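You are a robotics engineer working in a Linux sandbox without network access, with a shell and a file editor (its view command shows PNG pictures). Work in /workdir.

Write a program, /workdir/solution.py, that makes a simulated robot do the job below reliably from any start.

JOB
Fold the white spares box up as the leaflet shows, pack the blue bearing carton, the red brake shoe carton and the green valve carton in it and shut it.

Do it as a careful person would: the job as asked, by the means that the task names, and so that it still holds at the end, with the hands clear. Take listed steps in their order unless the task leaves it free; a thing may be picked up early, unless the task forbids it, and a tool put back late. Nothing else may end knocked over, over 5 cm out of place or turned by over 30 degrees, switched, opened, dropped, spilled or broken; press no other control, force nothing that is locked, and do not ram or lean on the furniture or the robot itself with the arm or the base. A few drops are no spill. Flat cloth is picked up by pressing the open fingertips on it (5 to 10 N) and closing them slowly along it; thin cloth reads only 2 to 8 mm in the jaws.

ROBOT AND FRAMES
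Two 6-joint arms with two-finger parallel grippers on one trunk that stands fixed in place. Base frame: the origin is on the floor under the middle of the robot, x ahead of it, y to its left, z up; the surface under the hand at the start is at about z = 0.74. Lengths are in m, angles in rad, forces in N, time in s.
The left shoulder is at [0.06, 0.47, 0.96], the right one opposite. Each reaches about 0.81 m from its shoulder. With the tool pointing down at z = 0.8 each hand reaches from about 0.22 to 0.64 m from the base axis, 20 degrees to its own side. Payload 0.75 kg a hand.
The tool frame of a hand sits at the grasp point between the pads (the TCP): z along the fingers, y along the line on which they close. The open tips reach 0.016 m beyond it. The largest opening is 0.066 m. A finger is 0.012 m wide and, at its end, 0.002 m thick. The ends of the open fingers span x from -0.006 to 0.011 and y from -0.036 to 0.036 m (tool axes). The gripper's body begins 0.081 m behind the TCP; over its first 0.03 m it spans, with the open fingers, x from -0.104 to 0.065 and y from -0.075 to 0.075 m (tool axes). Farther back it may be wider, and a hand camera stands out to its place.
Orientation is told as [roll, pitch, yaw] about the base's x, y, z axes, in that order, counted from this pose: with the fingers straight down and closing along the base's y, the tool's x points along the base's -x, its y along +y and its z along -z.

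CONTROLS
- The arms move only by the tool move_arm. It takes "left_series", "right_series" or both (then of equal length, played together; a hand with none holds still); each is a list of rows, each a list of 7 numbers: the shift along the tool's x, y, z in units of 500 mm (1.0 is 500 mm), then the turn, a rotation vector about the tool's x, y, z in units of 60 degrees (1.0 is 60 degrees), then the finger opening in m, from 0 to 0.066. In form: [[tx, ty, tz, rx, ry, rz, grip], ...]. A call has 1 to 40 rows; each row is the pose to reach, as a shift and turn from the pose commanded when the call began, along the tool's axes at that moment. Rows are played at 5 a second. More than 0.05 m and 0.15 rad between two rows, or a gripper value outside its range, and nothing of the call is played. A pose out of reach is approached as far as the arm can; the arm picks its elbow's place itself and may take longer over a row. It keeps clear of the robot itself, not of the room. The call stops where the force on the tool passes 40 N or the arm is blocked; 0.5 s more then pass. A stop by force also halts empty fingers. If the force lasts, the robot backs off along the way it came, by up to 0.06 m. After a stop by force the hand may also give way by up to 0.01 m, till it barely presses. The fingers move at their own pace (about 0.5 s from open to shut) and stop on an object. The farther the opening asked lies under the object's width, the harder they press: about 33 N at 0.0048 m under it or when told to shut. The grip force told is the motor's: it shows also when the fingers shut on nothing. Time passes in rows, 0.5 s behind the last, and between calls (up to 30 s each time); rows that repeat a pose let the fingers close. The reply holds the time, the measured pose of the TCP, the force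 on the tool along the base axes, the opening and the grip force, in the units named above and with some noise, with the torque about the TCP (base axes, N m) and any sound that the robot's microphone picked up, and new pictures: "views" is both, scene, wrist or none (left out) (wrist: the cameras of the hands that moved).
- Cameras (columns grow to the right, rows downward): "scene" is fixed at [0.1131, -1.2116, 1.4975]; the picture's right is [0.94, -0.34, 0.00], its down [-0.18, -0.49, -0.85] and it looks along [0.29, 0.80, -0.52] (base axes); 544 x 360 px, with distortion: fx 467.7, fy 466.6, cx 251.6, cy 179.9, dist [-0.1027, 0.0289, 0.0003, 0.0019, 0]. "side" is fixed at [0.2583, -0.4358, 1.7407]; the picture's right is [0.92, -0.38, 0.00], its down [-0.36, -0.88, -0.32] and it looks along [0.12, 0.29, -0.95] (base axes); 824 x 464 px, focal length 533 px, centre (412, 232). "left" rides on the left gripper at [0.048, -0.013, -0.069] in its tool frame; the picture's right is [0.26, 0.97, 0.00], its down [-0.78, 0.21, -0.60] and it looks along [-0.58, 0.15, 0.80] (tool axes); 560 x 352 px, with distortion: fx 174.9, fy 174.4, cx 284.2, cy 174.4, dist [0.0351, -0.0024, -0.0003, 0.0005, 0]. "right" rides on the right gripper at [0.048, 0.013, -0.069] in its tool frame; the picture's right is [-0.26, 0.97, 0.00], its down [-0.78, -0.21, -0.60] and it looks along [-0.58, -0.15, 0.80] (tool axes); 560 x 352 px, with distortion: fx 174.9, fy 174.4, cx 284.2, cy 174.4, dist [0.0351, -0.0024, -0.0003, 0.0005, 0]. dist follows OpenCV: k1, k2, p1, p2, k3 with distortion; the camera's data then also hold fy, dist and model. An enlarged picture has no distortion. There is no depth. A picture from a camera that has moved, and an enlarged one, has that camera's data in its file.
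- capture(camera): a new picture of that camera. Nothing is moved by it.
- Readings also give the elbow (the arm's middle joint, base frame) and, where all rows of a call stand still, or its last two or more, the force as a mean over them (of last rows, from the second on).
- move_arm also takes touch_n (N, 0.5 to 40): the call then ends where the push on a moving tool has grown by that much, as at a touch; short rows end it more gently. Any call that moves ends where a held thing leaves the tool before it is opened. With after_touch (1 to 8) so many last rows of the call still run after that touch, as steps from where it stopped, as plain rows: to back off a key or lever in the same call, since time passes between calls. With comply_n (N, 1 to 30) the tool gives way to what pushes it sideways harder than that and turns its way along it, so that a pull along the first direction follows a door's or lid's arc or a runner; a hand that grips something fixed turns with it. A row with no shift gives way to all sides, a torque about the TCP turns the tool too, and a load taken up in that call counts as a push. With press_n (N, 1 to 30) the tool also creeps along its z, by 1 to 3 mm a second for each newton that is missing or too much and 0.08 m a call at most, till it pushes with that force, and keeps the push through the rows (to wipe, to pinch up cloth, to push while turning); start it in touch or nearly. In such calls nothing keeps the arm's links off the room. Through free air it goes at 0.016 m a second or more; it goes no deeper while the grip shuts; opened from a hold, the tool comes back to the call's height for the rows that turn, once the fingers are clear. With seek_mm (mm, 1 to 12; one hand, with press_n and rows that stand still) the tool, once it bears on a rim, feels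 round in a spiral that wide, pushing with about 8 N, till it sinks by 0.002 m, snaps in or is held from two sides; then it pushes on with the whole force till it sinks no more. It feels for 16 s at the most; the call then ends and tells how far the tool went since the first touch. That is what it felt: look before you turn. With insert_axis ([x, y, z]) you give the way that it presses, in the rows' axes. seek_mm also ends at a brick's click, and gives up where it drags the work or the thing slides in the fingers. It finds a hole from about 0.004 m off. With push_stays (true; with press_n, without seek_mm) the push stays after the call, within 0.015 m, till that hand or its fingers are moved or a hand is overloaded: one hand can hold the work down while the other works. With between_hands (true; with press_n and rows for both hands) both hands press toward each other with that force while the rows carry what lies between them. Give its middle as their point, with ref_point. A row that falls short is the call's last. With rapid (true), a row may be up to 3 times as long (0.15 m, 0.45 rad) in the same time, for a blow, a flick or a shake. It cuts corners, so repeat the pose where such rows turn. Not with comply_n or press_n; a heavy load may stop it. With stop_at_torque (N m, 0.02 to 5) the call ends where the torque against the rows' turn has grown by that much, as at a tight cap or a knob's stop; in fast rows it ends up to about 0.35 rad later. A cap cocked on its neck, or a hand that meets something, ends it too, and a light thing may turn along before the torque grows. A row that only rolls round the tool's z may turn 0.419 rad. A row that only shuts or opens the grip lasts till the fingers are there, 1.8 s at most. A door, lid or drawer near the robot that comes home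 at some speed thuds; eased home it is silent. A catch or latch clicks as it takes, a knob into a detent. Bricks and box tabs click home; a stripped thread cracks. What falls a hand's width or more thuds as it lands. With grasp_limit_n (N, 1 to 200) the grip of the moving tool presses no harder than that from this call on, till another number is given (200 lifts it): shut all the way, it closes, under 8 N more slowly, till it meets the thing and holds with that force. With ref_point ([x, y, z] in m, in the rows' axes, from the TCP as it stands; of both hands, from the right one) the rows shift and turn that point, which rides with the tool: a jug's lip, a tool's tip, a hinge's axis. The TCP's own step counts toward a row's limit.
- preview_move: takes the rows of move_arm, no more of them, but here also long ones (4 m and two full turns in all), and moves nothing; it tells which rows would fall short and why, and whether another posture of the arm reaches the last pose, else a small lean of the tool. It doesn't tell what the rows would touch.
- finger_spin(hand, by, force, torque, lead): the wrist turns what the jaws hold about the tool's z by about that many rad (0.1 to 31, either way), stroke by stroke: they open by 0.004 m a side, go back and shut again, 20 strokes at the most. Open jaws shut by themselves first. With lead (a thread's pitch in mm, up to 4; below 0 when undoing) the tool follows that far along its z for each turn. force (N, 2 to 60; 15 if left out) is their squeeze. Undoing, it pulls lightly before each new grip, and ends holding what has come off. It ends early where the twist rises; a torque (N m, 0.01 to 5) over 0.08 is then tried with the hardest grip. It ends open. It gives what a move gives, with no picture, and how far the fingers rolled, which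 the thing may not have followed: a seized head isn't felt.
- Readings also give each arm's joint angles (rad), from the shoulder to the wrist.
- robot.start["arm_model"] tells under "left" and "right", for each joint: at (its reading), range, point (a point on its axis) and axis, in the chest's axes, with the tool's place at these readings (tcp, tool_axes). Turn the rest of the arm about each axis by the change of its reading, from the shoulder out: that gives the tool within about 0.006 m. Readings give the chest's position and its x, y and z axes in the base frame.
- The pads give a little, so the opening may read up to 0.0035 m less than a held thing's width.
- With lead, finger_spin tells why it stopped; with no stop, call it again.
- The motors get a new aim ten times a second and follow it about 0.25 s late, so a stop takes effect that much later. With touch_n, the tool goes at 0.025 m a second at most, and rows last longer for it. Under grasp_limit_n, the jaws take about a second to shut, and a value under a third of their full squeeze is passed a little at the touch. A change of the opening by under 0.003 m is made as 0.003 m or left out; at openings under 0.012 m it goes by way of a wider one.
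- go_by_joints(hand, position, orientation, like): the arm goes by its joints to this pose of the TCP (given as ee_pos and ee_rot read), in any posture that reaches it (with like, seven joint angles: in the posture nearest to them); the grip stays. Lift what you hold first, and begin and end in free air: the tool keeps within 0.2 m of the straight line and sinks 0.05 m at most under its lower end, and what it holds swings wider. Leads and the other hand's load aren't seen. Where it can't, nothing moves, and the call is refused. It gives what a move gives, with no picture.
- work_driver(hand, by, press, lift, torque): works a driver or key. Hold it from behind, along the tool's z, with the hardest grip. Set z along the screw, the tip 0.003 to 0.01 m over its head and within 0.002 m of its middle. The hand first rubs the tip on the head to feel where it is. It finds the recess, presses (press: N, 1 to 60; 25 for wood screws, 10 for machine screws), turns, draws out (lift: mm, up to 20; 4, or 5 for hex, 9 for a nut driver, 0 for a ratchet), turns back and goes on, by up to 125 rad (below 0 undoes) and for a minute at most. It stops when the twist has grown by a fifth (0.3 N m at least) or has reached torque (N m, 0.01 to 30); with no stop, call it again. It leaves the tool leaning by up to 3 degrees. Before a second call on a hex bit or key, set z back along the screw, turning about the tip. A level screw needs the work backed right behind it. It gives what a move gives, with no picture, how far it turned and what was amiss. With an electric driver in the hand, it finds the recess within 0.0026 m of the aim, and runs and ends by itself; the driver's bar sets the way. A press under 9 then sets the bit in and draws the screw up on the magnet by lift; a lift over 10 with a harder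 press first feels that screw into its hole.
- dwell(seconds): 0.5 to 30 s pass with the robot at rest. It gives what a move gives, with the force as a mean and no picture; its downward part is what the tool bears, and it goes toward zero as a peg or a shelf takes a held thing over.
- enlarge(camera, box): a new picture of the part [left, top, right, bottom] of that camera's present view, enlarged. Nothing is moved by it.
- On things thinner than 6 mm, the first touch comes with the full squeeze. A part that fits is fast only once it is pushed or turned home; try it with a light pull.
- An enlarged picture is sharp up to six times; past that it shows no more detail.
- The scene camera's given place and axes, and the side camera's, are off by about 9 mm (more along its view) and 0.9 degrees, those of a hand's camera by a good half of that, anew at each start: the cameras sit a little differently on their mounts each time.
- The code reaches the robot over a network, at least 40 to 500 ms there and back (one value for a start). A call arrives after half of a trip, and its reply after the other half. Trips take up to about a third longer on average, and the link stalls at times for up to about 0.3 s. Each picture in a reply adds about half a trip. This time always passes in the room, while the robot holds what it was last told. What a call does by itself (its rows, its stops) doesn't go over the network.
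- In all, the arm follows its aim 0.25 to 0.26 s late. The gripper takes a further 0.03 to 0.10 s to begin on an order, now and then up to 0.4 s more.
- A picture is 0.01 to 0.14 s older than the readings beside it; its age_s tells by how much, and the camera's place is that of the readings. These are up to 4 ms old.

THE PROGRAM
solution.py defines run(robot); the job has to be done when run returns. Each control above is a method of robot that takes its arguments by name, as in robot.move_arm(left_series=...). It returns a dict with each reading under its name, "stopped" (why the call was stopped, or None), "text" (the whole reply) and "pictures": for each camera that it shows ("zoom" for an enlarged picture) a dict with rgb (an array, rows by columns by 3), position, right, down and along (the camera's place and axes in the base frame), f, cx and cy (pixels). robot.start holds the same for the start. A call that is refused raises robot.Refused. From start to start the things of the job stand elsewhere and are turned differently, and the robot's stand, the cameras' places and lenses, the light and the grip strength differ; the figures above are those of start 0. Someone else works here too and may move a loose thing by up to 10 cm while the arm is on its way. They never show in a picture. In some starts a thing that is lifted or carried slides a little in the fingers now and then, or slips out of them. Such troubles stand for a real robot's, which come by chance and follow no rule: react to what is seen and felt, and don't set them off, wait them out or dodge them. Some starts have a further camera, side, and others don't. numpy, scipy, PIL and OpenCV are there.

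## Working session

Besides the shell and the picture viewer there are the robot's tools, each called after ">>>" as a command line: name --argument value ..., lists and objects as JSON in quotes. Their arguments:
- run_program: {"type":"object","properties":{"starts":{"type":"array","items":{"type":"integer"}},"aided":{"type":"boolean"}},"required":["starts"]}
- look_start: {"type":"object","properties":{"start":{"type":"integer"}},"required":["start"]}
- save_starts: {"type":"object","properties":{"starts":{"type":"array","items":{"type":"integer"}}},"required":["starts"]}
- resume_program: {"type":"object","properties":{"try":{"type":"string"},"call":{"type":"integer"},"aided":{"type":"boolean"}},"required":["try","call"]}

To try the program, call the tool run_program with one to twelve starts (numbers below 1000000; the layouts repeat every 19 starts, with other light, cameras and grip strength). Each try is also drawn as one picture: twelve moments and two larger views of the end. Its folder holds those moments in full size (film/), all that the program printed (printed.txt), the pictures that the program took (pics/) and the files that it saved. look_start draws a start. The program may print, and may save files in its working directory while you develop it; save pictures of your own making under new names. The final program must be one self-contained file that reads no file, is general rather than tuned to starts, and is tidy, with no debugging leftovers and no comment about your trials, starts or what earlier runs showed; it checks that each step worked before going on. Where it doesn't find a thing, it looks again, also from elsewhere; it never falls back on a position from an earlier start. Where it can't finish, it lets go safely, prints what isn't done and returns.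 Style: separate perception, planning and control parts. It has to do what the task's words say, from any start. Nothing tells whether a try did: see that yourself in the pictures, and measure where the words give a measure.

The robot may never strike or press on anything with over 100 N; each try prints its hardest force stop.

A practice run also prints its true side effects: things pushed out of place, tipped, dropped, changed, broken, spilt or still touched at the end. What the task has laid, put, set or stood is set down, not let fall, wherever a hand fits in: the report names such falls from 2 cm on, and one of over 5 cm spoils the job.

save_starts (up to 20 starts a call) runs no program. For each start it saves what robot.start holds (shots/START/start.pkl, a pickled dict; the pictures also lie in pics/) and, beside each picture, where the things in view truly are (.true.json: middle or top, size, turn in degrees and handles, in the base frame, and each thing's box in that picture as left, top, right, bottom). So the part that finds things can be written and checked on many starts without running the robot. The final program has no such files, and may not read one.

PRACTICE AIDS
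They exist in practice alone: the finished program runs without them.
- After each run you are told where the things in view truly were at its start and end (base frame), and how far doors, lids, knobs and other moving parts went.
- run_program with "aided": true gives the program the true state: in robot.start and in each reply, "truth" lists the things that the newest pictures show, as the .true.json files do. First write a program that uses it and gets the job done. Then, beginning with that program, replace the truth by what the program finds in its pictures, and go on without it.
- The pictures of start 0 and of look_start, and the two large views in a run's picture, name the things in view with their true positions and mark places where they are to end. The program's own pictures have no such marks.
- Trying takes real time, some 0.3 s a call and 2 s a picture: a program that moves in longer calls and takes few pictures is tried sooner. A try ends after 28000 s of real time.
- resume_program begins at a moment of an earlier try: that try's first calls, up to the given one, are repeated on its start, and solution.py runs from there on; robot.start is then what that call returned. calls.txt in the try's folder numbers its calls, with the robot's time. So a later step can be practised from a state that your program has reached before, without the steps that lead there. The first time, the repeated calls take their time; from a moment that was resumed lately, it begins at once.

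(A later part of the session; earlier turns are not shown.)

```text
truly, at the start (base frame, m): white spares box middle [0.388, -0.193, 0.741], turned -168.0 degrees; blue bearing carton middle [0.476, 0.068, 0.749], turned -160.0 degrees; white spares box inside top [0.389, -0.195, 0.743], turned -168.0 degrees; red brake shoe carton middle [0.321, 0.146, 0.749], turned -36.0 degrees; green valve carton middle [0.495, 0.155, 0.749], turned 14.0 degrees; white spares box back wall middle [0.411, -0.299, 0.741], turned to -0.0 degrees (shut 90.0, open 0.0); grey hip guide middle [0.335, 0.272, 0.781], turned -90.0 degrees; white spares box left back ear middle [0.536, -0.271, 0.741], turned to 0.0 degrees (shut 90.0, open 0.0); white spares box left side middle [0.513, -0.166, 0.741], turned to 0.0 degrees (shut 90.0, open 0.0); white spares box right back ear middle [0.286, -0.326, 0.741], turned to 0.0 degrees (shut 90.0, open 0.0); white spares box right side middle [0.263, -0.221, 0.741], turned to 0.0 degrees (shut 90.0, open 0.0); white spares box inner wall middle [0.352, -0.03, 0.741], turned to -0.0 degrees (shut 90.0, open 0.0); white spares box lid middle [0.433, -0.4, 0.741], turned to 0.0 degrees (shut 90.0, open 0.0); white spares box front wall middle [0.365, -0.087, 0.741], turned to -0.0 degrees (shut 90.0, open 0.0); grey hip guide middle [0.48, 0.272, 0.781], turned -90.0 degrees; white spares box wall top middle [0.359, -0.058, 0.741], turned to -0.0 degrees (shut 90.0, open 0.0)
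truly, at the end (base frame, m): white spares box middle [0.388, -0.088, 0.741], turned -169.0 degrees; blue bearing carton middle [0.35, -0.065, 0.752], turned 102.0 degrees; white spares box inside top [0.389, -0.09, 0.743], turned -169.0 degrees; red brake shoe carton middle [0.418, -0.064, 0.752], turned -79.0 degrees; green valve carton middle [0.373, -0.127, 0.752], turned -79.0 degrees; white spares box lid flap middle [0.399, -0.143, 0.941], turned to 49.9 degrees (shut 90.0, open 0.0); white spares box lid middle [0.407, -0.181, 0.857], turned to 52.9 degrees (shut 90.0, open 0.0); white spares box right lid wing middle [0.307, -0.18, 0.855], turned to 87.3 degrees (shut 90.0, open 0.0); white spares box left lid wing middle [0.499, -0.142, 0.855], turned to 87.1 degrees (shut 90.0, open 0.0); grey hip guide middle [0.335, 0.272, 0.781], turned -90.0 degrees; green foam cell middle [0.31, 0.345, 0.768], turned -88.0 degrees; yellow foam cell middle [0.393, 0.345, 0.762], turned -88.0 degrees; white spares box right back ear middle [0.333, -0.18, 0.768], turned to 88.4 degrees (shut 90.0, open 0.0); white spares box back wall middle [0.408, -0.184, 0.762], turned to 51.7 degrees (shut 90.0, open 0.0); white spares box left back ear middle [0.475, -0.151, 0.768], turned to 88.4 degrees (shut 90.0, open 0.0); grey hip guide middle [0.48, 0.272, 0.781], turned -90.0 degrees
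truly, parts that move: white spares box back wall turns from 90 (shut) to 0 (open) degrees: -0 at the start, -0.5 to 90.5 on the way, 51.7 at the end; white spares box left back ear turns from 90 (shut) to 0 (open) degrees: 0 at the start, -21.1 to 154.1 on the way, 88.4 at the end; white spares box left side turns from 90 (shut) to 0 (open) degrees: 0 at the start, 0 to 145.3 on the way, 89.1 at the end; white spares box right back ear turns from 90 (shut) to 0 (open) degrees: 0 at the start, -16.6 to 153.9 on the way, 88.4 at the end; white spares box right side turns from 90 (shut) to 0 (open) degrees: 0 at the start, 0 to 143.6 on the way, 89.1 at the end; white spares box inner wall turns from 90 (shut) to 0 (open) degrees: -0 at the start, -0 to 137.7 on the way, 97 at the end; white spares box lid turns from 90 (shut) to 0 (open) degrees: 0 at the start, -2.1 to 86.8 on the way, 52.9 at the end; white spares box front wall turns from 90 (shut) to 0 (open) degrees: -0 at the start, -2.3 to 90.8 on the way, 89.5 at the end
Starting this step afresh: the box has moved
Starting this step afresh: the box has moved
Starting this step afresh: the box has moved
Stopped, as the card does not stay as it should: back, lid. Not done: shutting the box.

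start 316: the program ran to its end; ended at 1372 s after 635 calls; force stops 1, the hardest at 40 N; side effects: none; picture: runs/068_start316/film.png
truly, at the start (base frame, m): white spares box middle [0.399, -0.092, 0.741], turned -170.0 degrees; blue bearing carton middle [0.573, 0.081, 0.749], turned -76.0 degrees; white spares box inside top [0.399, -0.094, 0.743], turned -170.0 degrees; red brake shoe carton middle [0.368, 0.18, 0.749], turned -60.0 degrees; green valve carton middle [0.508, 0.16, 0.749], turned 95.0 degrees; grey hip guide middle [0.335, 0.372, 0.781], turned -90.0 degrees; grey hip guide middle [0.48, 0.372, 0.781], turned -90.0 degrees; white spares box inner wall middle [0.37, 0.073, 0.741], turned to -0.0 degrees (shut 90.0, open 0.0); white spares box right side middle [0.273, -0.114, 0.741], turned to 0.0 degrees (shut 90.0, open 0.0); white spares box right front ear middle [0.254, -0.008, 0.741], turned to -0.0 degrees (shut 90.0, open 0.0); white spares box wall top middle [0.375, 0.044, 0.741], turned to -0.0 degrees (shut 90.0, open 0.0); orange knee pommel middle [0.587, 0.355, 0.782], turned -90.0 degrees; white spares box front wall middle [0.38, 0.014, 0.741], turned to -0.0 degrees (shut 90.0, open 0.0); white spares box right back ear middle [0.291, -0.22, 0.741], turned to 0.0 degrees (shut 90.0, open 0.0); white spares box left front ear middle [0.506, 0.036, 0.741], turned to -0.0 degrees (shut 90.0, open 0.0); yellow foam cell middle [0.393, 0.445, 0.762], turned -88.0 degrees
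truly, at the end (base frame, m): white spares box middle [0.38, -0.082, 0.741], turned -168.0 degrees; blue bearing carton middle [0.344, -0.061, 0.752], turned -78.0 degrees; white spares box inside top [0.381, -0.084, 0.743], turned -168.0 degrees; red brake shoe carton middle [0.411, -0.061, 0.752], turned -78.0 degrees; green valve carton middle [0.366, -0.123, 0.752], turned 102.0 degrees; white spares box lid middle [0.382, -0.089, 0.791], turned to 94.7 degrees (shut 90.0, open 0.0); white spares box wall top middle [0.364, -0.005, 0.795], turned to 85.0 degrees (shut 90.0, open 0.0); white spares box inner wall middle [0.365, -0.009, 0.769], turned to 94.2 degrees (shut 90.0, open 0.0); white spares box lid flap middle [0.366, -0.014, 0.766], turned to 85.6 degrees (shut 90.0, open 0.0); white spares box front wall middle [0.363, -0.002, 0.768], turned to 89.5 degrees (shut 90.0, open 0.0); white spares box right lid wing middle [0.285, -0.107, 0.771], turned to 88.1 degrees (shut 90.0, open 0.0); white spares box right side middle [0.281, -0.103, 0.768], turned to 89.7 degrees (shut 90.0, open 0.0); white spares box right front ear middle [0.293, -0.02, 0.768], turned to 89.6 degrees (shut 90.0, open 0.0); white spares box back wall middle [0.397, -0.163, 0.768], turned to 87.8 degrees (shut 90.0, open 0.0); white spares box right back ear middle [0.326, -0.174, 0.768], turned to 89.5 degrees (shut 90.0, open 0.0); white spares box left lid wing middle [0.477, -0.067, 0.771], turned to 88.1 degrees (shut 90.0, open 0.0)
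truly, parts that move: white spares box inner wall turns from 90 (shut) to 0 (open) degrees: -0 at the start, -0 to 136 on the way, 94.2 at the end; white spares box right side turns from 90 (shut) to 0 (open) degrees: 0 at the start, 0 to 143.3 on the way, 89.7 at the end; white spares box right front ear turns from 90 (shut) to 0 (open) degrees: -0 at the start, -15.2 to 152.8 on the way, 89.6 at the end; white spares box wall top turns from 90 (shut) to 0 (open) degrees: -0 at the start, -0.3 to 87.2 on the way, 85 at the end; white spares box front wall turns from 90 (shut) to 0 (open) degrees: -0 at the start, -1.5 to 91.2 on the way, 89.5 at the end; white spares box right back ear turns from 90 (shut) to 0 (open) degrees: 0 at the start, -15.6 to 153.7 on the way, 89.5 at the end; white spares box left front ear turns from 90 (shut) to 0 (open) degrees: -0 at the start, -19.2 to 154.4 on the way, 89.6 at the end; white spares box back wall turns from 90 (shut) to 0 (open) degrees: -0 at the start, -0.9 to 90.5 on the way, 87.8 at the end
Starting this step afresh: stopped in row 3 (right hand): the force on the tool passed its limit at 40 N (the readings are from after the stop); the commanded pose is now the measured one
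The box is folded, packed and shut.

start 317: the program ran to its end; ended at 1277 s after 620 calls; force stops 0; side effects: none; picture: runs/068_start317/film.png
truly, at the start (base frame, m): white spares box middle [0.404, -0.007, 0.741], turned 157.0 degrees; blue bearing carton middle [0.299, 0.227, 0.749], turned -175.0 degrees; white spares box inside top [0.403, -0.009, 0.743], turned 157.0 degrees; red brake shoe carton middle [0.319, 0.3, 0.749], turned 17.0 degrees; green valve carton middle [0.569, 0.26, 0.749], turned -44.0 degrees; grey hip guide middle [0.48, 0.422, 0.781], turned -90.0 degrees; grey hip guide middle [0.335, 0.422, 0.781], turned -90.0 degrees; orange knee pommel middle [0.587, 0.405, 0.782], turned -90.0 degrees; green foam cell middle [0.476, 0.495, 0.768], turned -87.0 degrees; yellow foam cell middle [0.393, 0.495, 0.762], turned -88.0 degrees; green foam cell middle [0.559, 0.495, 0.768], turned -87.0 degrees; green foam cell middle [0.31, 0.495, 0.768], turned -88.0 degrees; white spares box inner wall middle [0.47, 0.147, 0.741], turned to -0.0 degrees (shut 90.0, open 0.0); white spares box right side middle [0.286, 0.044, 0.741], turned to 0.0 degrees (shut 90.0, open 0.0); white spares box right back ear middle [0.244, -0.055, 0.741], turned to 0.0 degrees (shut 90.0, open 0.0); white spares box wall top middle [0.459, 0.12, 0.741], turned to -0.0 degrees (shut 90.0, open 0.0)
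truly, at the end (base frame, m): white spares box middle [0.381, -0.086, 0.741], turned -168.0 degrees; blue bearing carton middle [0.345, -0.066, 0.752], turned 102.0 degrees; white spares box inside top [0.382, -0.088, 0.743], turned -168.0 degrees; red brake shoe carton middle [0.412, -0.066, 0.752], turned -78.0 degrees; green valve carton middle [0.368, -0.132, 0.752], turned -78.0 degrees; white spares box lid middle [0.383, -0.093, 0.791], turned to 94.4 degrees (shut 90.0, open 0.0); white spares box wall top middle [0.365, -0.009, 0.795], turned to 83.6 degrees (shut 90.0, open 0.0); white spares box inner wall middle [0.366, -0.013, 0.769], turned to 95.5 degrees (shut 90.0, open 0.0); white spares box lid flap middle [0.367, -0.017, 0.766], turned to 85.4 degrees (shut 90.0, open 0.0); white spares box right lid wing middle [0.287, -0.11, 0.771], turned to 88.1 degrees (shut 90.0, open 0.0); white spares box front wall middle [0.365, -0.006, 0.768], turned to 89.5 degrees (shut 90.0, open 0.0); white spares box right side middle [0.282, -0.107, 0.768], turned to 89.7 degrees (shut 90.0, open 0.0); white spares box right front ear middle [0.295, -0.024, 0.768], turned to 89.6 degrees (shut 90.0, open 0.0); white spares box back wall middle [0.398, -0.167, 0.768], turned to 87.9 degrees (shut 90.0, open 0.0); white spares box right back ear middle [0.327, -0.178, 0.768], turned to 89.5 degrees (shut 90.0, open 0.0); white spares box left lid wing middle [0.478, -0.07, 0.771], turned to 88.1 degrees (shut 90.0, open 0.0)
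truly, parts that move: white spares box inner wall turns from 90 (shut) to 0 (open) degrees: -0 at the start, -0 to 138.2 on the way, 95.5 at the end; white spares box right side turns from 90 (shut) to 0 (open) degrees: 0 at the start, 0 to 144.6 on the way, 89.7 at the end; white spares box right back ear turns from 90 (shut) to 0 (open) degrees: 0 at the start, -19.4 to 153.3 on the way, 89.5 at the end; white spares box wall top turns from 90 (shut) to 0 (open) degrees: -0 at the start, -0.4 to 86.9 on the way, 83.6 at the end; white spares box lid turns from 90 (shut) to 0 (open) degrees: -0 at the start, -0.5 to 94.5 on the way, 94.4 at the end; white spares box back wall turns from 90 (shut) to 0 (open) degrees: -0 at the start, -1.3 to 90.5 on the way, 87.9 at the end; white spares box right lid wing turns from 90 (shut) to 0 (open) degrees: 0 at the start, 0 to 146 on the way, 88.1 at the end; white spares box right front ear turns from 90 (shut) to 0 (open) degrees: -0 at the start, -19.1 to 154 on the way, 89.6 at the end
The box is folded, packed and shut.

start 318: the program ran to its end; ended at 1933 s after 937 calls; force stops 2, the hardest at 40 N; side effects: none; picture: runs/068_start318/film.png
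truly, at the start (base frame, m): white spares box middle [0.412, -0.08, 0.741], turned -178.0 degrees; blue bearing carton middle [0.394, 0.205, 0.749], turned -106.0 degrees; white spares box inside top [0.412, -0.081, 0.743], turned -178.0 degrees; red brake shoe carton middle [0.492, 0.198, 0.749], turned 65.0 degrees; green valve carton middle [0.638, 0.104, 0.749], turned 80.0 degrees; grey hip guide middle [0.48, 0.272, 0.781], turned -90.0 degrees; grey hip guide middle [0.335, 0.272, 0.781], turned -90.0 degrees; white spares box right side middle [0.284, -0.083, 0.741], turned to 0.0 degrees (shut 90.0, open 0.0); yellow foam cell middle [0.393, 0.345, 0.762], turned -88.0 degrees; green foam cell middle [0.476, 0.345, 0.768], turned -87.0 degrees; green foam cell middle [0.31, 0.345, 0.768], turned -88.0 degrees; white spares box right front ear middle [0.281, 0.024, 0.741], turned to -0.0 degrees (shut 90.0, open 0.0); orange knee pommel middle [0.587, 0.255, 0.782], turned -90.0 degrees; white spares box right back ear middle [0.287, -0.191, 0.741], turned to 0.0 degrees (shut 90.0, open 0.0); white spares box front wall middle [0.409, 0.029, 0.741], turned to -0.0 degrees (shut 90.0, open 0.0); white spares box back wall middle [0.415, -0.188, 0.741], turned to -0.0 degrees (shut 90.0, open 0.0)
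truly, at the end (base frame, m): white spares box middle [0.378, -0.087, 0.741], turned -169.0 degrees; blue bearing carton middle [0.338, -0.064, 0.752], turned -79.0 degrees; white spares box inside top [0.378, -0.089, 0.743], turned -169.0 degrees; red brake shoe carton middle [0.404, -0.06, 0.752], turned 101.0 degrees; green valve carton middle [0.705, 0.079, 0.749], turned 80.0 degrees; white spares box lid flap middle [0.424, -0.316, 0.885], turned to 86.2 degrees (shut 90.0, open 0.0); white spares box right lid wing middle [0.316, -0.278, 0.838], turned to 86.6 degrees (shut 90.0, open 0.0); white spares box lid middle [0.414, -0.268, 0.82], turned to -0.2 degrees (shut 90.0, open 0.0); white spares box left lid wing middle [0.509, -0.239, 0.838], turned to 86.1 degrees (shut 90.0, open 0.0); white spares box right back ear middle [0.322, -0.178, 0.769], turned to 89.3 degrees (shut 90.0, open 0.0); white spares box back wall middle [0.398, -0.188, 0.758], turned to 37.4 degrees (shut 90.0, open 0.0); white spares box left back ear middle [0.464, -0.15, 0.769], turned to 89.3 degrees (shut 90.0, open 0.0); grey hip guide middle [0.335, 0.272, 0.781], turned -90.0 degrees; white spares box right side middle [0.278, -0.107, 0.768], turned to 88.9 degrees (shut 90.0, open 0.0); green foam cell middle [0.31, 0.345, 0.768], turned -88.0 degrees; white spares box left side middle [0.478, -0.067, 0.768], turned to 88.9 degrees (shut 90.0, open 0.0)
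truly, parts that move: white spares box right side turns from 90 (shut) to 0 (open) degrees: 0 at the start, 0 to 141.7 on the way, 88.9 at the end; white spares box right front ear turns from 90 (shut) to 0 (open) degrees: -0 at the start, -11.7 to 154 on the way, 89.6 at the end; white spares box right back ear turns from 90 (shut) to 0 (open) degrees: 0 at the start, -11.9 to 154 on the way, 89.3 at the end; white spares box front wall turns from 90 (shut) to 0 (open) degrees: -0 at the start, -1.8 to 90.6 on the way, 89.5 at the end; white spares box back wall turns from 90 (shut) to 0 (open) degrees: -0 at the start, -0.3 to 85.2 on the way, 37.4 at the end; white spares box right lid wing turns from 90 (shut) to 0 (open) degrees: 0 at the start, 0 to 145.8 on the way, 86.6 at the end; white spares box lid turns from 90 (shut) to 0 (open) degrees: 0 at the start, -0.2 to 6.6 on the way, -0.2 at the end; white spares box left back ear turns from 90 (shut) to 0 (open) degrees: 0 at the start, -19.1 to 153.9 on the way, 89.3 at the end
Starting this step afresh: stopped in row 2 (right hand): the force on the tool passed its limit at 40 N (the readings are from after the stop); the commanded pose is now the measured one
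Starting this step afresh: stopped in row 3 (right hand): the force on the tool passed its limit at 40 N (the readings are from after the stop); the commanded pose is now the measured one
Starting this step afresh: the left hand does not reach that far
Starting this step afresh: the left hand does not reach that far
Starting this step afresh: the left hand does not reach that far
Starting this step afresh: the left hand does not reach that far
Starting this step afresh: the left hand does not reach that far
Starting this step afresh: the left hand does not reach that far
Starting this step afresh: the left hand does not reach that far
Starting this step afresh: the left hand does not reach that far
Starting this step afresh: the left hand does not reach that far
Starting this step afresh: the left hand does not reach that far
Starting this step afresh: the left hand does not reach that far
Starting this step afresh: the left hand does not reach that far
Starting this step afresh: the left hand does not reach that far
Starting this step afresh: the left hand does not reach that far
Starting this step afresh: the left hand does not reach that far
Starting this step afresh: the left hand does not reach that far
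Starting this step afresh: the left hand does not reach that far
Starting this step afresh: the left hand does not reach that far
Starting this step afresh: the left hand does not reach that far
Starting this step afresh: the left hand does not reach that far
Starting this step afresh: the left hand does not reach that far
Stopped, as a carton does not get into the box. Not done: packing the cartons, shutting the box.
```

```bash
cd /workdir && ls && wc -l src/*.py && md5sum solution.py && ls runs | tail -30
```

```text
__pycache__
b.sh
exp
o.sh
old
out.txt
pics
runs
s.sh
shots
solution.py
src
start0
tools
v
z.sh
   162 src/a_geom.py
    92 src/b_model.py
    58 src/base0.py
   417 src/c_percept.py
     3 src/cal_s0.py
   191 src/d_control.py
   112 src/dev.py
    82 src/dev0.py
    54 src/dev1.py
    56 src/e_a_plan.py
   172 src/e_survey.py
   488 src/f_skills.py
   144 src/g_job.py
     3 src/res.py
    30 src/x.py
  2064 total
da9220aebf69f8fc0c5b7a75dcd462d2  solution.py
062_start215
062_start216
062_start217
062_start218
062_start219
062_start220
062_start221
063_start220
064_start220
065_start220
066_start215
067_start300
067_start301
067_start302
067_start303
067_start304
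067_start305
067_start306
067_start307
067_start308
067_start309
068_start310
068_start311
068_start312
068_start313
068_start314
068_start315
068_start316
068_start317
068_start318
```

```bash
cd /workdir && cat src/f_skills.py
```

```text
# ======================================================================================
# Skills
# ======================================================================================

SETTING_TIME = 4.0
CLEAR = 0.10


class Crease:
    """Moves of one hand in the plane across a crease. Points in it are (outward, up) from the crease."""

    def __init__(self, box, name, aside=0.0, hand="right"):
        self.box, self.rig, self.arm = box, box.rig, box.rig.arms[hand]
        self.name, self.aside, self.length = name, aside, PANELS[name].length

    @property
    def frame(self):
        return self.box.pose @ PANELS[self.name].frame(self.aside)

    @property
    def angle(self):
        return self.box.angles[self.name]

    def way(self, inner, tilt, span, grip=None, push=(0, 0)):
        """Waypoint with the inner fingertip at this point and the outer one `span` from it."""
        closing, frame = np.array([np.cos(tilt), 0, np.sin(tilt)]), self.frame
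        middle, axes = apply(frame, np.array([inner[0], 0, inner[1]]) + closing * span / 2), frame[:3, :3]
        tip = pose(middle, self.arm.grasp_axes(axes @ cross(EY, closing), axes @ closing))
        return Way(tip, span if grip is None else grip, axes @ [push[0], 0, push[1]])

    def go(self, ways, **options):
        self.rig.move(**{self.arm.name: ways}, **options)

    def arrive(self, ways):
        """Come over the work through free air and see that the box is still there."""
        self.rig.travel(**{self.arm.name: ways})
        self.box.confirm(self.arm.name)


class Folder(Crease):
    """Raises a panel that lies flat on the table.

    One fingertip pins the card just inside the crease while the other bites the panel's edge, and the hand
    tips over. Once the edge stays high enough the panel is taken between the pads and bent past upright.
    """

    PIN_N = (22, 14)
    BITE_N = 12
    # Tilts that put one fingertip on the card and the other on the table, tried in turn.
    LEVELS = (-3.1 * DEG, -2.3 * DEG, -3.9 * DEG)
    TIPPED = 44 * DEG
    STEEPEST = 56 * DEG
    RAISED = 19 * DEG
    TAKEN = 80 * DEG
    ROOT = 15 * MM
    AWAY = (-0.01, 0.04)

    def __init__(self, box, name, aside=0.0, level=LEVELS[1]):
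        super().__init__(box, name, aside)
        self.level = level
        self.inset = min(8 * MM, (OPEN - self.length) / 2)
        self.wide = self.length + 2 * self.inset

    def clasp(self, angle, grip, root):
        """Waypoint with the pads on both faces of the panel, which stands at this angle."""
        return self.way(root * ray(angle), angle - 90 * DEG, 0, grip)

    def hover(self, height):
        return self.way((-self.inset, height), self.level, self.wide)

    def pin(self, tilt):
        """Where the inner fingertip holds the card down at this tilt of the hand."""
        return np.array([0, CARD / 2 + 2 * MM * np.sin(tilt)]) - self.inset * ray(tilt if self.inset < 0 else 0)

    def work(self, hold=SETTING_TIME):
        if self.angle < self.RAISED:
            self.arrive([self.hover(CLEAR), self.hover(0.05)])
            self.bite()
            if not self.box.lies_flat(self.arm.name, self.name):
                self.pry_off()
        else:
            self.bend(self.take(), hold)

    def bite(self, least=0.0, hold=0.0):
        """Bite the panel's edge, tip the hand over and let go. The jaws close to `least` at the most."""
        def pinning(tilt, span, grip):
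            return self.way(self.pin(tilt), tilt, span, grip, (0, -np.interp(tilt, (0, self.TIPPED), self.PIN_N)))

        span, level = self.inset + self.length * np.cos(self.angle), (self.pin(0), self.level)
        push = 0, -self.PIN_N[0]
        self.go([self.hover(0.02), self.hover(3 * MM), self.way(*level, self.wide, push=push)], step=0.008)
        self.go([self.way(*level, span, max(least, span - 10 * MM), push)] * 3, grasp_limit_n=self.BITE_N)
        tipped, span = min(self.TIPPED, self.STEEPEST - self.angle), self.arm.opening
        self.go([pinning(tilt, span - max(self.inset, 0) * (1 - np.cos(tilt)), max(least, span - 12 * MM))
                 for tilt in np.linspace(0, tipped, 8)])
        if hold:
            self.rig.wait(hold)
        pin, spans = self.pin(tipped), np.linspace(self.arm.opening, OPEN, 4)
        self.go([self.way(pin + [0, 3 * MM], tipped, spans[0], spans[0] + 4 * MM)] +
                [self.way(pin + [0, 5 * MM], tipped, span) for span in spans[1:]], grasp_limit_n=200)
        self.go([self.way(pin + self.AWAY, tipped, OPEN), self.hover(CLEAR)])

    def pry_off(self):
        """Lay down the box, which has caught on the inner fingertip, and lever it free."""
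        pin, push = self.pin(self.TIPPED), (0, -8)
        self.go([self.way(pin + self.AWAY, self.TIPPED, OPEN)])
        self.go([self.way(pin, tilt, OPEN, push=push) for tilt in np.linspace(self.TIPPED, 0, 4)] +
                [self.way(pin, 0, 0.04, push=push)], step=0.008)
        self.go([self.way(pin + self.AWAY, 0, OPEN), self.hover(CLEAR)], step=0.008)

    def take(self):
        """Close the jaws so that the edge stays put on the outer pad while the inner fingertip levers the panel up.

        Gives how far from the crease the fingertips end.
        """
        taken = max(self.angle, self.TAKEN)
        depth = min(self.length * np.sin(self.angle) - MM, self.length - self.ROOT)
        along, closing = ray(taken), ray(taken - 90 * DEG)

        def way(span, grip, above=0.0):
            edge = self.length * ray(taken - np.arctan2(span, depth))
            return self.way(edge + (above - depth) * along - span * closing, taken - 90 * DEG, span, grip)

        span = depth * np.tan(taken - self.angle)
        wide = max(span + 14 * MM, 0.03)
        self.arrive([way(span, OPEN, CLEAR), way(span, OPEN, depth + 0.03)])
        self.go([way(span, wide, above) for above in (depth + 5 * MM, depth + 5 * MM, 0)], step=0.01)
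        spans = np.linspace(span, 0, max(2, 1 + int(span / (4 * MM))))
        self.go([way(span, span + CARD)] + [way(less, less) for less in spans[1:]] + [way(0, 0)])
        self.go([way(0, 0)] * 2, grasp_limit_n=199)
        if self.arm.squeeze < 15:
            self.go([way(0, self.arm.opening + 3 * MM), way(0, 0), way(0, 0)])
        return self.length - depth

    def bend(self, root, hold):
        """Bend the panel as far as the gripper's body lets it, wait for the crease to set, and ease it back."""
        def sweep(first, last):
            count = int(abs(last - first) / (6 * DEG)) + 2
            return [self.clasp(angle, 0, root) for angle in np.linspace(first, last, count)]

        furthest = np.pi - np.arctan2(0.082, root + 0.097)
        self.go(sweep(max(self.angle, self.TAKEN), furthest))
        self.rig.wait(hold)
        rest = rest_angle(furthest)
        self.go(sweep(furthest, rest) + [self.clasp(rest, 0.04, root)] * 2 + [self.clasp(rest, 0.04, CLEAR)])

    def carry(self, goal):
        """Take the box by this standing wall and slide it to the goal."""
        up = min(self.angle, 87 * DEG)
        self.arrive([self.clasp(up, OPEN, root) for root in (CLEAR, 0.08)])
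        self.go([self.clasp(up, grip, self.ROOT) for grip in (0.04, 0, 0)], step=0.015)
        self.box.shape = Shape(goal, self.box.angles)
        self.go([self.clasp(up, grip, self.ROOT) for grip in (0, 0, 0, 0.04, 0.04)] + [self.clasp(up, 0.04, CLEAR)],
                step=0.02)


class Roller(Folder):
    """Raises the front wall, at whose rim the inner wall already stands up."""

    PIN_N = (17, 17)
    STEEPEST = 90 * DEG
    AWAY = (-0.045, 0.06)

    def __init__(self, box):
        super().__init__(box, "front")
        self.length += PANELS["top"].length + CARD / 2
        self.wide = OPEN

    def work(self, hold=SETTING_TIME):
        overhang = PANELS["inner"].length * max(np.cos(slope("inner", self.box.angles)), 0)
        rim = self.length * np.cos(self.angle) + overhang
        self.inset = min(4 * MM, OPEN - rim)
        self.arrive([self.way((rim + 8 * MM - OPEN, height), self.level, OPEN) for height in (0.12, CLEAR)])
        self.go([self.way((rim + 8 * MM - OPEN, 0.03), self.level, OPEN)])
        self.bite(43 * MM, hold)


class Locker(Crease):
    """Stands the front wall up and rolls the inner wall over the ears, straddling both like a clothes peg."""

    # Height of the outer fingertip (mm), tilt (degrees), span (mm), inward and downward push (N).
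    PEG = np.array([(46, -30, 66, 4.7, 0), (46, -30, 50, 4, 0), (44, -3, 43, 2, 4), (26, -2, 33, 1.5, 10),
                    (19, -1, 20, 1.5, 9), (18, 0, 9.6, 1.5, 4)])
    TILT = -30 * DEG
    SQUEEZE_N = 12
    SEAT_N = 33
    # Downward push (N) of the left hand, whose inner pad drags the inner wall along, and of the right one on the rim.
    PUSHES = ((6, 16), (12, 24), (16, 28), (21, 30), (26, 31), (31, 33), (34, 37), (34, 41))

    def __init__(self, box):
        super().__init__(box, "front", 0.04, "left")
        self.stiffness = np.clip(1 - box.angles["top"] / (40 * DEG), 0, 1)

    def peg(self, height, tilt, span, inward=0.0, downward=0.0):
        inner = np.array([CARD / 2, height * MM]) - span * MM * ray(tilt * DEG)
        return self.way(inner, tilt * DEG, span * MM, push=(-inward, -downward * self.stiffness))

    def clamp(self, downward):
        return Way(self.peg(*self.PEG[-1]).tip, 0, -EZ * downward)

    def shove(self, angle, slack=0.0):
        """Waypoint with the outer fingertip just under the rim and the other beyond the inner wall."""
        outer = 0.046 * ray(angle) + (CARD / 2 + slack) * ray(angle - 90 * DEG)
        push = 7 * (angle - self.angle) * ray(angle + 90 * DEG)
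        return self.way(outer - OPEN * ray(self.TILT), self.TILT, OPEN, push=push)

    def work(self):
        def pin(height, push=0.0):
            return Way(self.box.pose @ pose([0.04, -0.115, height], tool_axes([0, 0.35, -1], -EX)), 0.06, -EZ * push)

        def press(y, height, push=0.0):
            return Way(self.box.pose @ pose([-0.075, y, height], tool_axes([0.28, 0, -1], -EX)), 0, -EZ * push)

        rig, clicks = self.rig, self.rig.clicks
        rig.travel(right=[pin(CLEAR), pin(0.03)])
        rig.move(right=[pin(CARD), pin(CARD, 22)], step=0.008)
        self.arrive([self.way((0.01, height), self.TILT, OPEN) for height in (0.15, 0.12)])
        self.go([self.shove(self.angle, 0.01)], step=0.015)
        self.go([self.shove(angle) for angle in np.linspace(self.angle, 90 * DEG, 7)])
        for first, last in zip(self.PEG, self.PEG[1:]):
            self.go([self.peg(*shape) for shape in np.linspace(first, last, 6)[1:]], step=0.008)
        self.go([self.clamp(2)] * 3)
        rig.wait(2)
        rig.travel(right=[pin(CARD), pin(CLEAR), press(-0.08, 0.09), press(0.079, 0.08), press(0.079, 0.075)])
        self.go([self.clamp(2)] * 2, grasp_limit_n=self.SQUEEZE_N)
        rim = (inverse(self.box.pose) @ self.arm.tip)[1, 3] + 2 * MM
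        rig.move(right=[press(rim, 0.07), press(rim, 0.06)], step=0.008)
        with contextlib.suppress(Trouble):
            for left, right in self.PUSHES:
                rig.move([self.clamp(left)] * 2, [press(rim, RIM, right)] * 2)
                if rig.clicks >= clicks + 2:
                    break
        self.go([self.clamp(0)] + [Way(self.clamp(0).tip, 0.02)] * 2)
        _, y, height = apply(inverse(self.box.pose), rig.arms["right"].tip[:3, 3])
        with contextlib.suppress(Trouble):
            if height > RIM - 8 * MM:
                rig.move(right=[press(rim, RIM, self.SEAT_N)] * 6)
        rig.move(right=[press(y, 0.06), press(y, 0.075), press(-0.1, CLEAR)])
        self.go([self.peg(*shape[:3]) for shape in self.PEG[-2::-1]] + [self.way((-0.03, 0.13), self.TILT, OPEN)],
                step=0.008, grasp_limit_n=200)


def fold_ear(box, name):
    """While the left hand pins the blank, take an ear between the pads from above and turn it about its crease."""
    rig, ear = box.rig, PANELS[name]
    side, first, lean = PANELS[ear.parent], round(box.angles[name] / DEG), box.angles[ear.parent]

    def way(angle, grip, height=30 * MM, lean=87 * DEG):
        tip = side.crease + side.outward * height + ear.outward * (abs(ear.crease[1]) + 46 * MM)
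        axes = tool_axes(-side.outward, -EZ * ear.outward[1])
        return Way(box.pose @ folded(name, {ear.parent: lean, name: angle * DEG}) @ pose(tip, axes), grip)

    def pin(height, push=0.0):
        x, swing = (0.062, -20 * DEG) if name.startswith("near") else (-0.03, 0.0)
        return stand(rig.arms["left"], apply(box.pose, [x, 0.168, height]), 36 * DEG, push, 0.055, swing)

    rig.travel(left=[pin(CLEAR), pin(0.03)],
               right=[way(80, OPEN, 0.12), way(first, OPEN, CLEAR), way(first, OPEN, 0.08)])
    box.confirm("right")
    rig.move([pin(CARD), pin(0, 15)], [way(first, 0.04, 0.06, lean)], step=0.008)
    rig.move(right=[way(first, grip, lean=lean) for grip in (0.04, 0, 0)] +
             [way(angle, 0) for angle in [*range(first, 154, 7), 154]], step=0.015)
    rig.wait(SETTING_TIME)
    rig.move(right=[way(angle, 0) for angle in range(154, 89, -8)] + [way(90, grip) for grip in (0, 0.03, 0.03)] +
             [way(90, 0.03, CLEAR)])
    rig.move([pin(0), pin(0.03), pin(CLEAR)])


def stand(arm, point, lean, push=0.0, grip=0.0, swing=0.0):
    """Waypoint for fingertips that press down on a point and lean toward the arm's shoulder, or `swing` beside it."""
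    outward = rot(EZ * swing) @ arm.outward(point)
    axes = arm.grasp_axes(outward * np.sin(lean) - EZ * np.cos(lean), cross(EZ, outward))
    return Way(pose(point + EZ * 4.5 * MM * np.sin(lean), axes), grip, -EZ * push)


def drag(rig, strokes, force, grip=0.0):
    """Slide a thing over the table under the fingertips. Each hand's stroke is (from, to, lean)."""
    paths = [{}, {}, {}]
    for hand, (first, last, lean) in strokes.items():
        arm, pull = rig.arms[hand], 0.3 * force * (last - first) / max(np.linalg.norm(last - first), 5 * MM)
        start, end = (stand(arm, point - 2.5 * MM * EZ, lean, force, grip) for point in (first, last))
        paths[0][hand] = [stand(arm, first, lean, 0, grip), start]
        paths[1][hand] = [Way(way.tip, grip, way.push + pull) for way in (start, end)]
        paths[2][hand] = [stand(arm, last + height * EZ, lean, 0, grip) for height in (0, 0.03, 0.08)]
    for path, step in zip(paths, (0.008, 0.02, 0.04)):
        rig.move(**path, step=step)


def slide_blank(box, goal):
    """Drag the flat blank to the goal, with both hands if both reach it."""
    rig, spots = box.rig, {"right": ((0, -0.110, CARD), 10 * DEG), "left": ((0, 0.166, CARD), 35 * DEG)}
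    if not rig.arms["left"].reaches(stand(rig.arms["left"], apply(box.pose, spots["left"][0]), 35 * DEG).tip):
        spots = {"right": ((0, -0.06, CARD), 20 * DEG)}
    rig.travel(**{hand: [stand(rig.arms[hand], apply(box.pose, spot) + height * EZ, lean) for height in (0.12, 0.04)]
                  for hand, (spot, lean) in spots.items()})
    box.confirm("right")
    drag(rig, {hand: (apply(box.pose, spot), apply(goal, spot), lean) for hand, (spot, lean) in spots.items()}, 6)
    box.shape = Shape(goal, box.angles)


def move_box(box, goal):
    """Bring the box to the goal, by a side wall if one stands."""
    walls = [Folder(box, name, -0.01) for name in ("far side", "near side") if box.angles[name] > 70 * DEG]
    for wall in walls:
        tip = wall.clasp(wall.angle, 0, CLEAR).tip
        if wall.arm.reaches(tip) and wall.arm.reaches(goal @ inverse(box.pose) @ tip):
            return wall.carry(goal)
    return slide_blank(box, goal)


class Closer(Crease):
    """Swings the back wall and the lid over with the right hand, while the left holds the rim or tucks the flap."""

    SLANT = -65 * DEG

    def __init__(self, box):
        super().__init__(box, "back")
        self.helper = Crease(box, "front", 0.0, "left")

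    def on_rim(self, away=0.0, push=(0, 0)):
        """Waypoint with one left fingertip on top of the front rim and the other against the front wall."""
        return self.helper.way((-4.5 * MM + away / 2, RIM - CARD / 2 + away), -40 * DEG, 8 * MM, push=push)

    def hold_rim(self):
        self.helper.arrive([self.on_rim(0.07), self.on_rim(0.03)])
        self.helper.go([self.on_rim(4 * MM), self.on_rim(), self.on_rim(0, (-1, -16))], step=0.008)

    def raise_lid(self):
        """Take the lid by a wing, stand it upright until the back crease has set, and ease it back."""
        def way(angle, grip, away=0.0):
            along = np.array([0, np.sin(36 * DEG), -np.cos(36 * DEG)])
            tip = pose([PANELS["near wing"].crease[0], -0.187, 0.012] - along * away, tool_axes(along, -EX))
            return Way(self.box.pose @ folded("lid", {"back": angle * DEG}) @ tip, grip)

        first, self.helper.aside = round(self.angle / DEG), 0.03
        self.hold_rim()
        self.arrive([way(first, OPEN, 0.13), way(first, OPEN, 0.07)])
        self.go([way(first, 0.03)], step=0.01)
        self.box.expect(back=40)
        self.go([way(first, 0)] * 3 + [way(angle, 0) for angle in [*range(first, 90, 5), 90]])
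        self.rig.wait(2 * SETTING_TIME)
        self.go([way(angle, 0) for angle in range(90, 44, -5)] + [way(45, 0.03)] * 3 + [way(45, 0.03, 0.13)])
        self.helper.go([self.on_rim(), self.on_rim(0.06)])

    def astride(self, lid, push):
        """Waypoint with one fingertip on the upright back wall and the other on the lid, at this angle in degrees."""
        lid, tilt = lid * DEG, (lid / 18 - 50) * DEG
        spot = np.array([0, self.length]) + 0.045 * ray(90 * DEG + lid) + CARD / 2 * ray(lid)
        span = (CARD / 2 - spot[0]) / np.cos(tilt) + min(9 * MM, 0.02 * lid)
        return self.way(spot, tilt, min(span, OPEN), push=-push * ray(lid))

    def on_flap(self, lid, flap, push=0.0, away=0.0):
        """Waypoint with the left fingertips on the flap, at these angles in degrees."""
        hinge = np.array([-2 * PANELS["front"].crease[1], self.length]) + PANELS["lid"].length * ray((90 - lid) * DEG)
        spot = hinge + 0.02 * ray((90 - lid - flap) * DEG) + (CARD / 2 + away) * ray((180 - lid - flap) * DEG)
        return self.helper.way(spot, -50 * DEG, 0, push=(-push, 0))

    def press_lid(self):
        def on_lid(height, push=0.0):
            return self.way((-0.05, height), 0.0, 0, push=(0, -push))

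        self.rig.travel(right=[on_lid(0.14), on_lid(0.09)])
        self.go([on_lid(0.065), on_lid(0.052), on_lid(0.05, 14)], step=0.008)
        self.rig.wait(SETTING_TIME)
        self.go([on_lid(0.05), on_lid(0.08)], step=0.005)

    def swing_over(self):
        """Get behind the back wall, stand it up and tip the lid halfway over. Gives the lid's lead over the fingers."""
        first = min(round(self.box.angles["lid"] / (10 * DEG)) * 10, 50)
        self.rig.travel(right=[self.way((0.21, 0.22), -30 * DEG, 0), self.way((0.21, 0.1), self.SLANT, 0)])
        if first <= 10:
            ways = [self.way(point, self.SLANT, 0) for point in ((0.19, 0.07), (0.08, 0.07), (0.04, 0.09))]
        else:
            wall = np.array([CARD / 2, 0.043])
            ways = [self.way((0.1, wall[1]), self.SLANT, 0)]
            ways += [self.way(wall - span * ray(self.SLANT), self.SLANT, span, push=(-2, 0))
                     for span in np.linspace(0, 0.05, 6)]
        self.go(ways + [self.astride(first, 1)], step=0.012)
        self.box.expect(back=45, lid=max(first, 24))
        self.go([self.astride(lid, 3) for lid in range(first, 51, 5)])
        return first / 8

    def tuck_in(self):
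        """Swing the lid over, and guide its flap in behind the front wall."""
        if self.box.angles["lid"] > 30 * DEG:
            self.box.survey(outcomes({"flap": range(10, 96, 2)}))
        flap = min(self.box.angles["flap"] / DEG, 84)
        self.hold_rim()
        lead = self.swing_over()
        bent, push = 104 + 2 * lead, 5 + lead / 3
        aside = [self.helper.way(point, -50 * DEG, 0) for point in ((0.03, 0.065), (0.04, 0.125))]
        self.helper.go([self.on_rim()] + aside, step=0.015)
        self.go([self.astride(lid, 5) for lid in np.linspace(52, 68 - lead, 5)])
        self.helper.go([self.on_flap(67, flap, away=away) for away in (0.035, 0.01)], step=0.015)
        self.helper.go([self.on_flap(67, *stage) for stage in np.linspace((flap, 0), (bent, push), 6)], step=0.005)
        lids = (70, 73, 76, 78, 80)
        self.rig.move([self.on_flap(lid, bent, push) for lid in lids],
                      [self.astride(lid + 1 - lead / 2, 6) for lid in lids])
        self.helper.go([self.on_flap(80, 98), self.on_flap(78, 80, away=0.04)], step=0.015)
        self.box.expect(back=89, lid=92, flap=86)
        self.go([self.astride(lid, 8) for lid in (83, 86, 90)] + [self.astride(90, 14)])
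        self.rig.wait(2 * SETTING_TIME)
        self.go([self.astride(90, 0), self.way((-0.02, 0.09), -45 * DEG, OPEN),
                 self.way((0.02, 0.24), -20 * DEG, OPEN)])


class Packer:
    """Handles the cartons with the left hand."""

    SQUEEZE_N = 14
    BITE = 0.012

    def __init__(self, box):
        self.box, self.rig, self.arm, self.finder = box, box.rig, box.rig.arms["left"], Finder(box.rig)
        self.set_down = set()

    def berthed(self, colour, carton):
        return colour in self.set_down and at_berth(colour, carton, self.box.pose)

    def fetch(self, colour, beside):
        """Pack a carton or, where the hand cannot take it, slide it to a better spot.

        One that does not lie squarely on the table may be among those that have been seen beside the box.
        """
        carton = self.finder.find(colour)
        if carton is None:
            if colour not in beside:
                raise Trouble(f"the {colour} carton is not to be found")
            self.pack(colour, beside[colour], fallen=True)
        elif crowds(carton.spot, self.box.pose, -0.012) or not in_reach(carton.spot, self.arm):
            self.shift(colour, carton, self.box.pose)
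        else:
            self.pack(colour, carton)

    def sight(self, colour, carton):
        """The carton as it lies now, seen from close by."""
        seen = self.finder.glimpse(colour, carton.spot, 0.06)
        spots = [seen.spot] if seen else patches(self.rig.view("left"), colour)
        if not any(np.linalg.norm((spot - carton.spot)[:2]) < 0.012 for spot in spots):
            raise Trouble(f"the {colour} carton has moved")
        return seen or carton

    def shift(self, colour, carton, place):
        """Slide a carton to where the hand can take it once the box is at this place."""
        goal = handy_spot(self.finder.room(carton), carton, self.arm, place)
        top, move = carton.size[2] * EZ, goal - carton.spot
        lean = least_lean(self.arm, lambda lean: stand(self.arm, carton.spot + CLEAR * EZ, lean).tip)
        self.rig.travel(left=[stand(self.arm, carton.spot + top + height * EZ, lean, 0, OPEN)
                              for height in (0.11, 0.07)])
        spot = self.sight(colour, carton).spot + top
        drag(self.rig, {"left": (spot, spot + move, lean)}, 6, 0.015)

    def pack(self, colour, carton, fallen=False):
        """Take a carton, which may have fallen into the box or against it, and set it down at its berth."""
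        def over(height, grip, slant):
            ahead = carton.pose[:3, 0] * np.sign(carton.pose[:3, 0] @ self.arm.outward(carton.spot))
            axes = self.arm.grasp_axes(ahead * np.sin(slant) - EZ * np.cos(slant), carton.pose[:3, 1])
            return Way(pose(carton.spot + (height + CARD * fallen) * EZ, axes), grip)

        def inside(height, lean):
            axes = self.box.pose[:3, :3]
            along = axes @ [0, -np.sin(lean), -np.cos(lean)]
            return pose(apply(self.box.pose, [*BERTHS[colour], CARD + height]), self.arm.grasp_axes(along, axes[:, 0]))

        rig, width, low = self.rig, carton.size[1], carton.size[2] - self.BITE
        slant = least_lean(self.arm, lambda slant: over(CLEAR, 0, slant).tip) if fallen else 0.0
        lean = least_lean(self.arm, lambda lean: inside(CLEAR, lean))
        self.set_down.discard(colour)
        rig.move(right=[PARKED["right"]])
        rig.travel(left=[over(height, OPEN, slant) for height in (0.13, CLEAR)])
        if not fallen:
            carton = self.sight(colour, carton)
        rig.move([over(low + 0.03, width + 0.016, slant)])
        rig.move([over(low, width + 0.016, slant)], step=0.008)
        rig.move([over(low, 0, slant)] * 3, grasp_limit_n=self.SQUEEZE_N)
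        if abs(self.arm.opening - width) > 6 * MM:
            raise Trouble(f"the {colour} carton is not in the jaws")
        lifted, arrival = over(low + 0.04, 0, slant).tip, inside(low + 0.075, lean)
        gap = pose_gap(arrival, lifted) * [1, 1, 0, 1, 1, 1]
        before = nudged(lifted, gap * max(0, 1 - 0.23 / np.linalg.norm(gap[:2])))
        rig.move([Way(tip, 0) for tip in (lifted, before, pose(0.04 * EZ) @ before, arrival)], step=0.03, carrying=True)
        rig.move([Way(inside(low + 0.015, lean), 0)], step=0.01, carrying=True)
        rig.move([Way(inside(low, lean), 0, -2 * EZ)] * 2, step=0.005, grasp_limit_n=4)
        rig.move([Way(inside(height, lean), width + 6 * MM) for height in (low, low, low + 0.02, 0.11)], step=0.02,
                 grasp_limit_n=200)
        self.set_down.add(colour)
```

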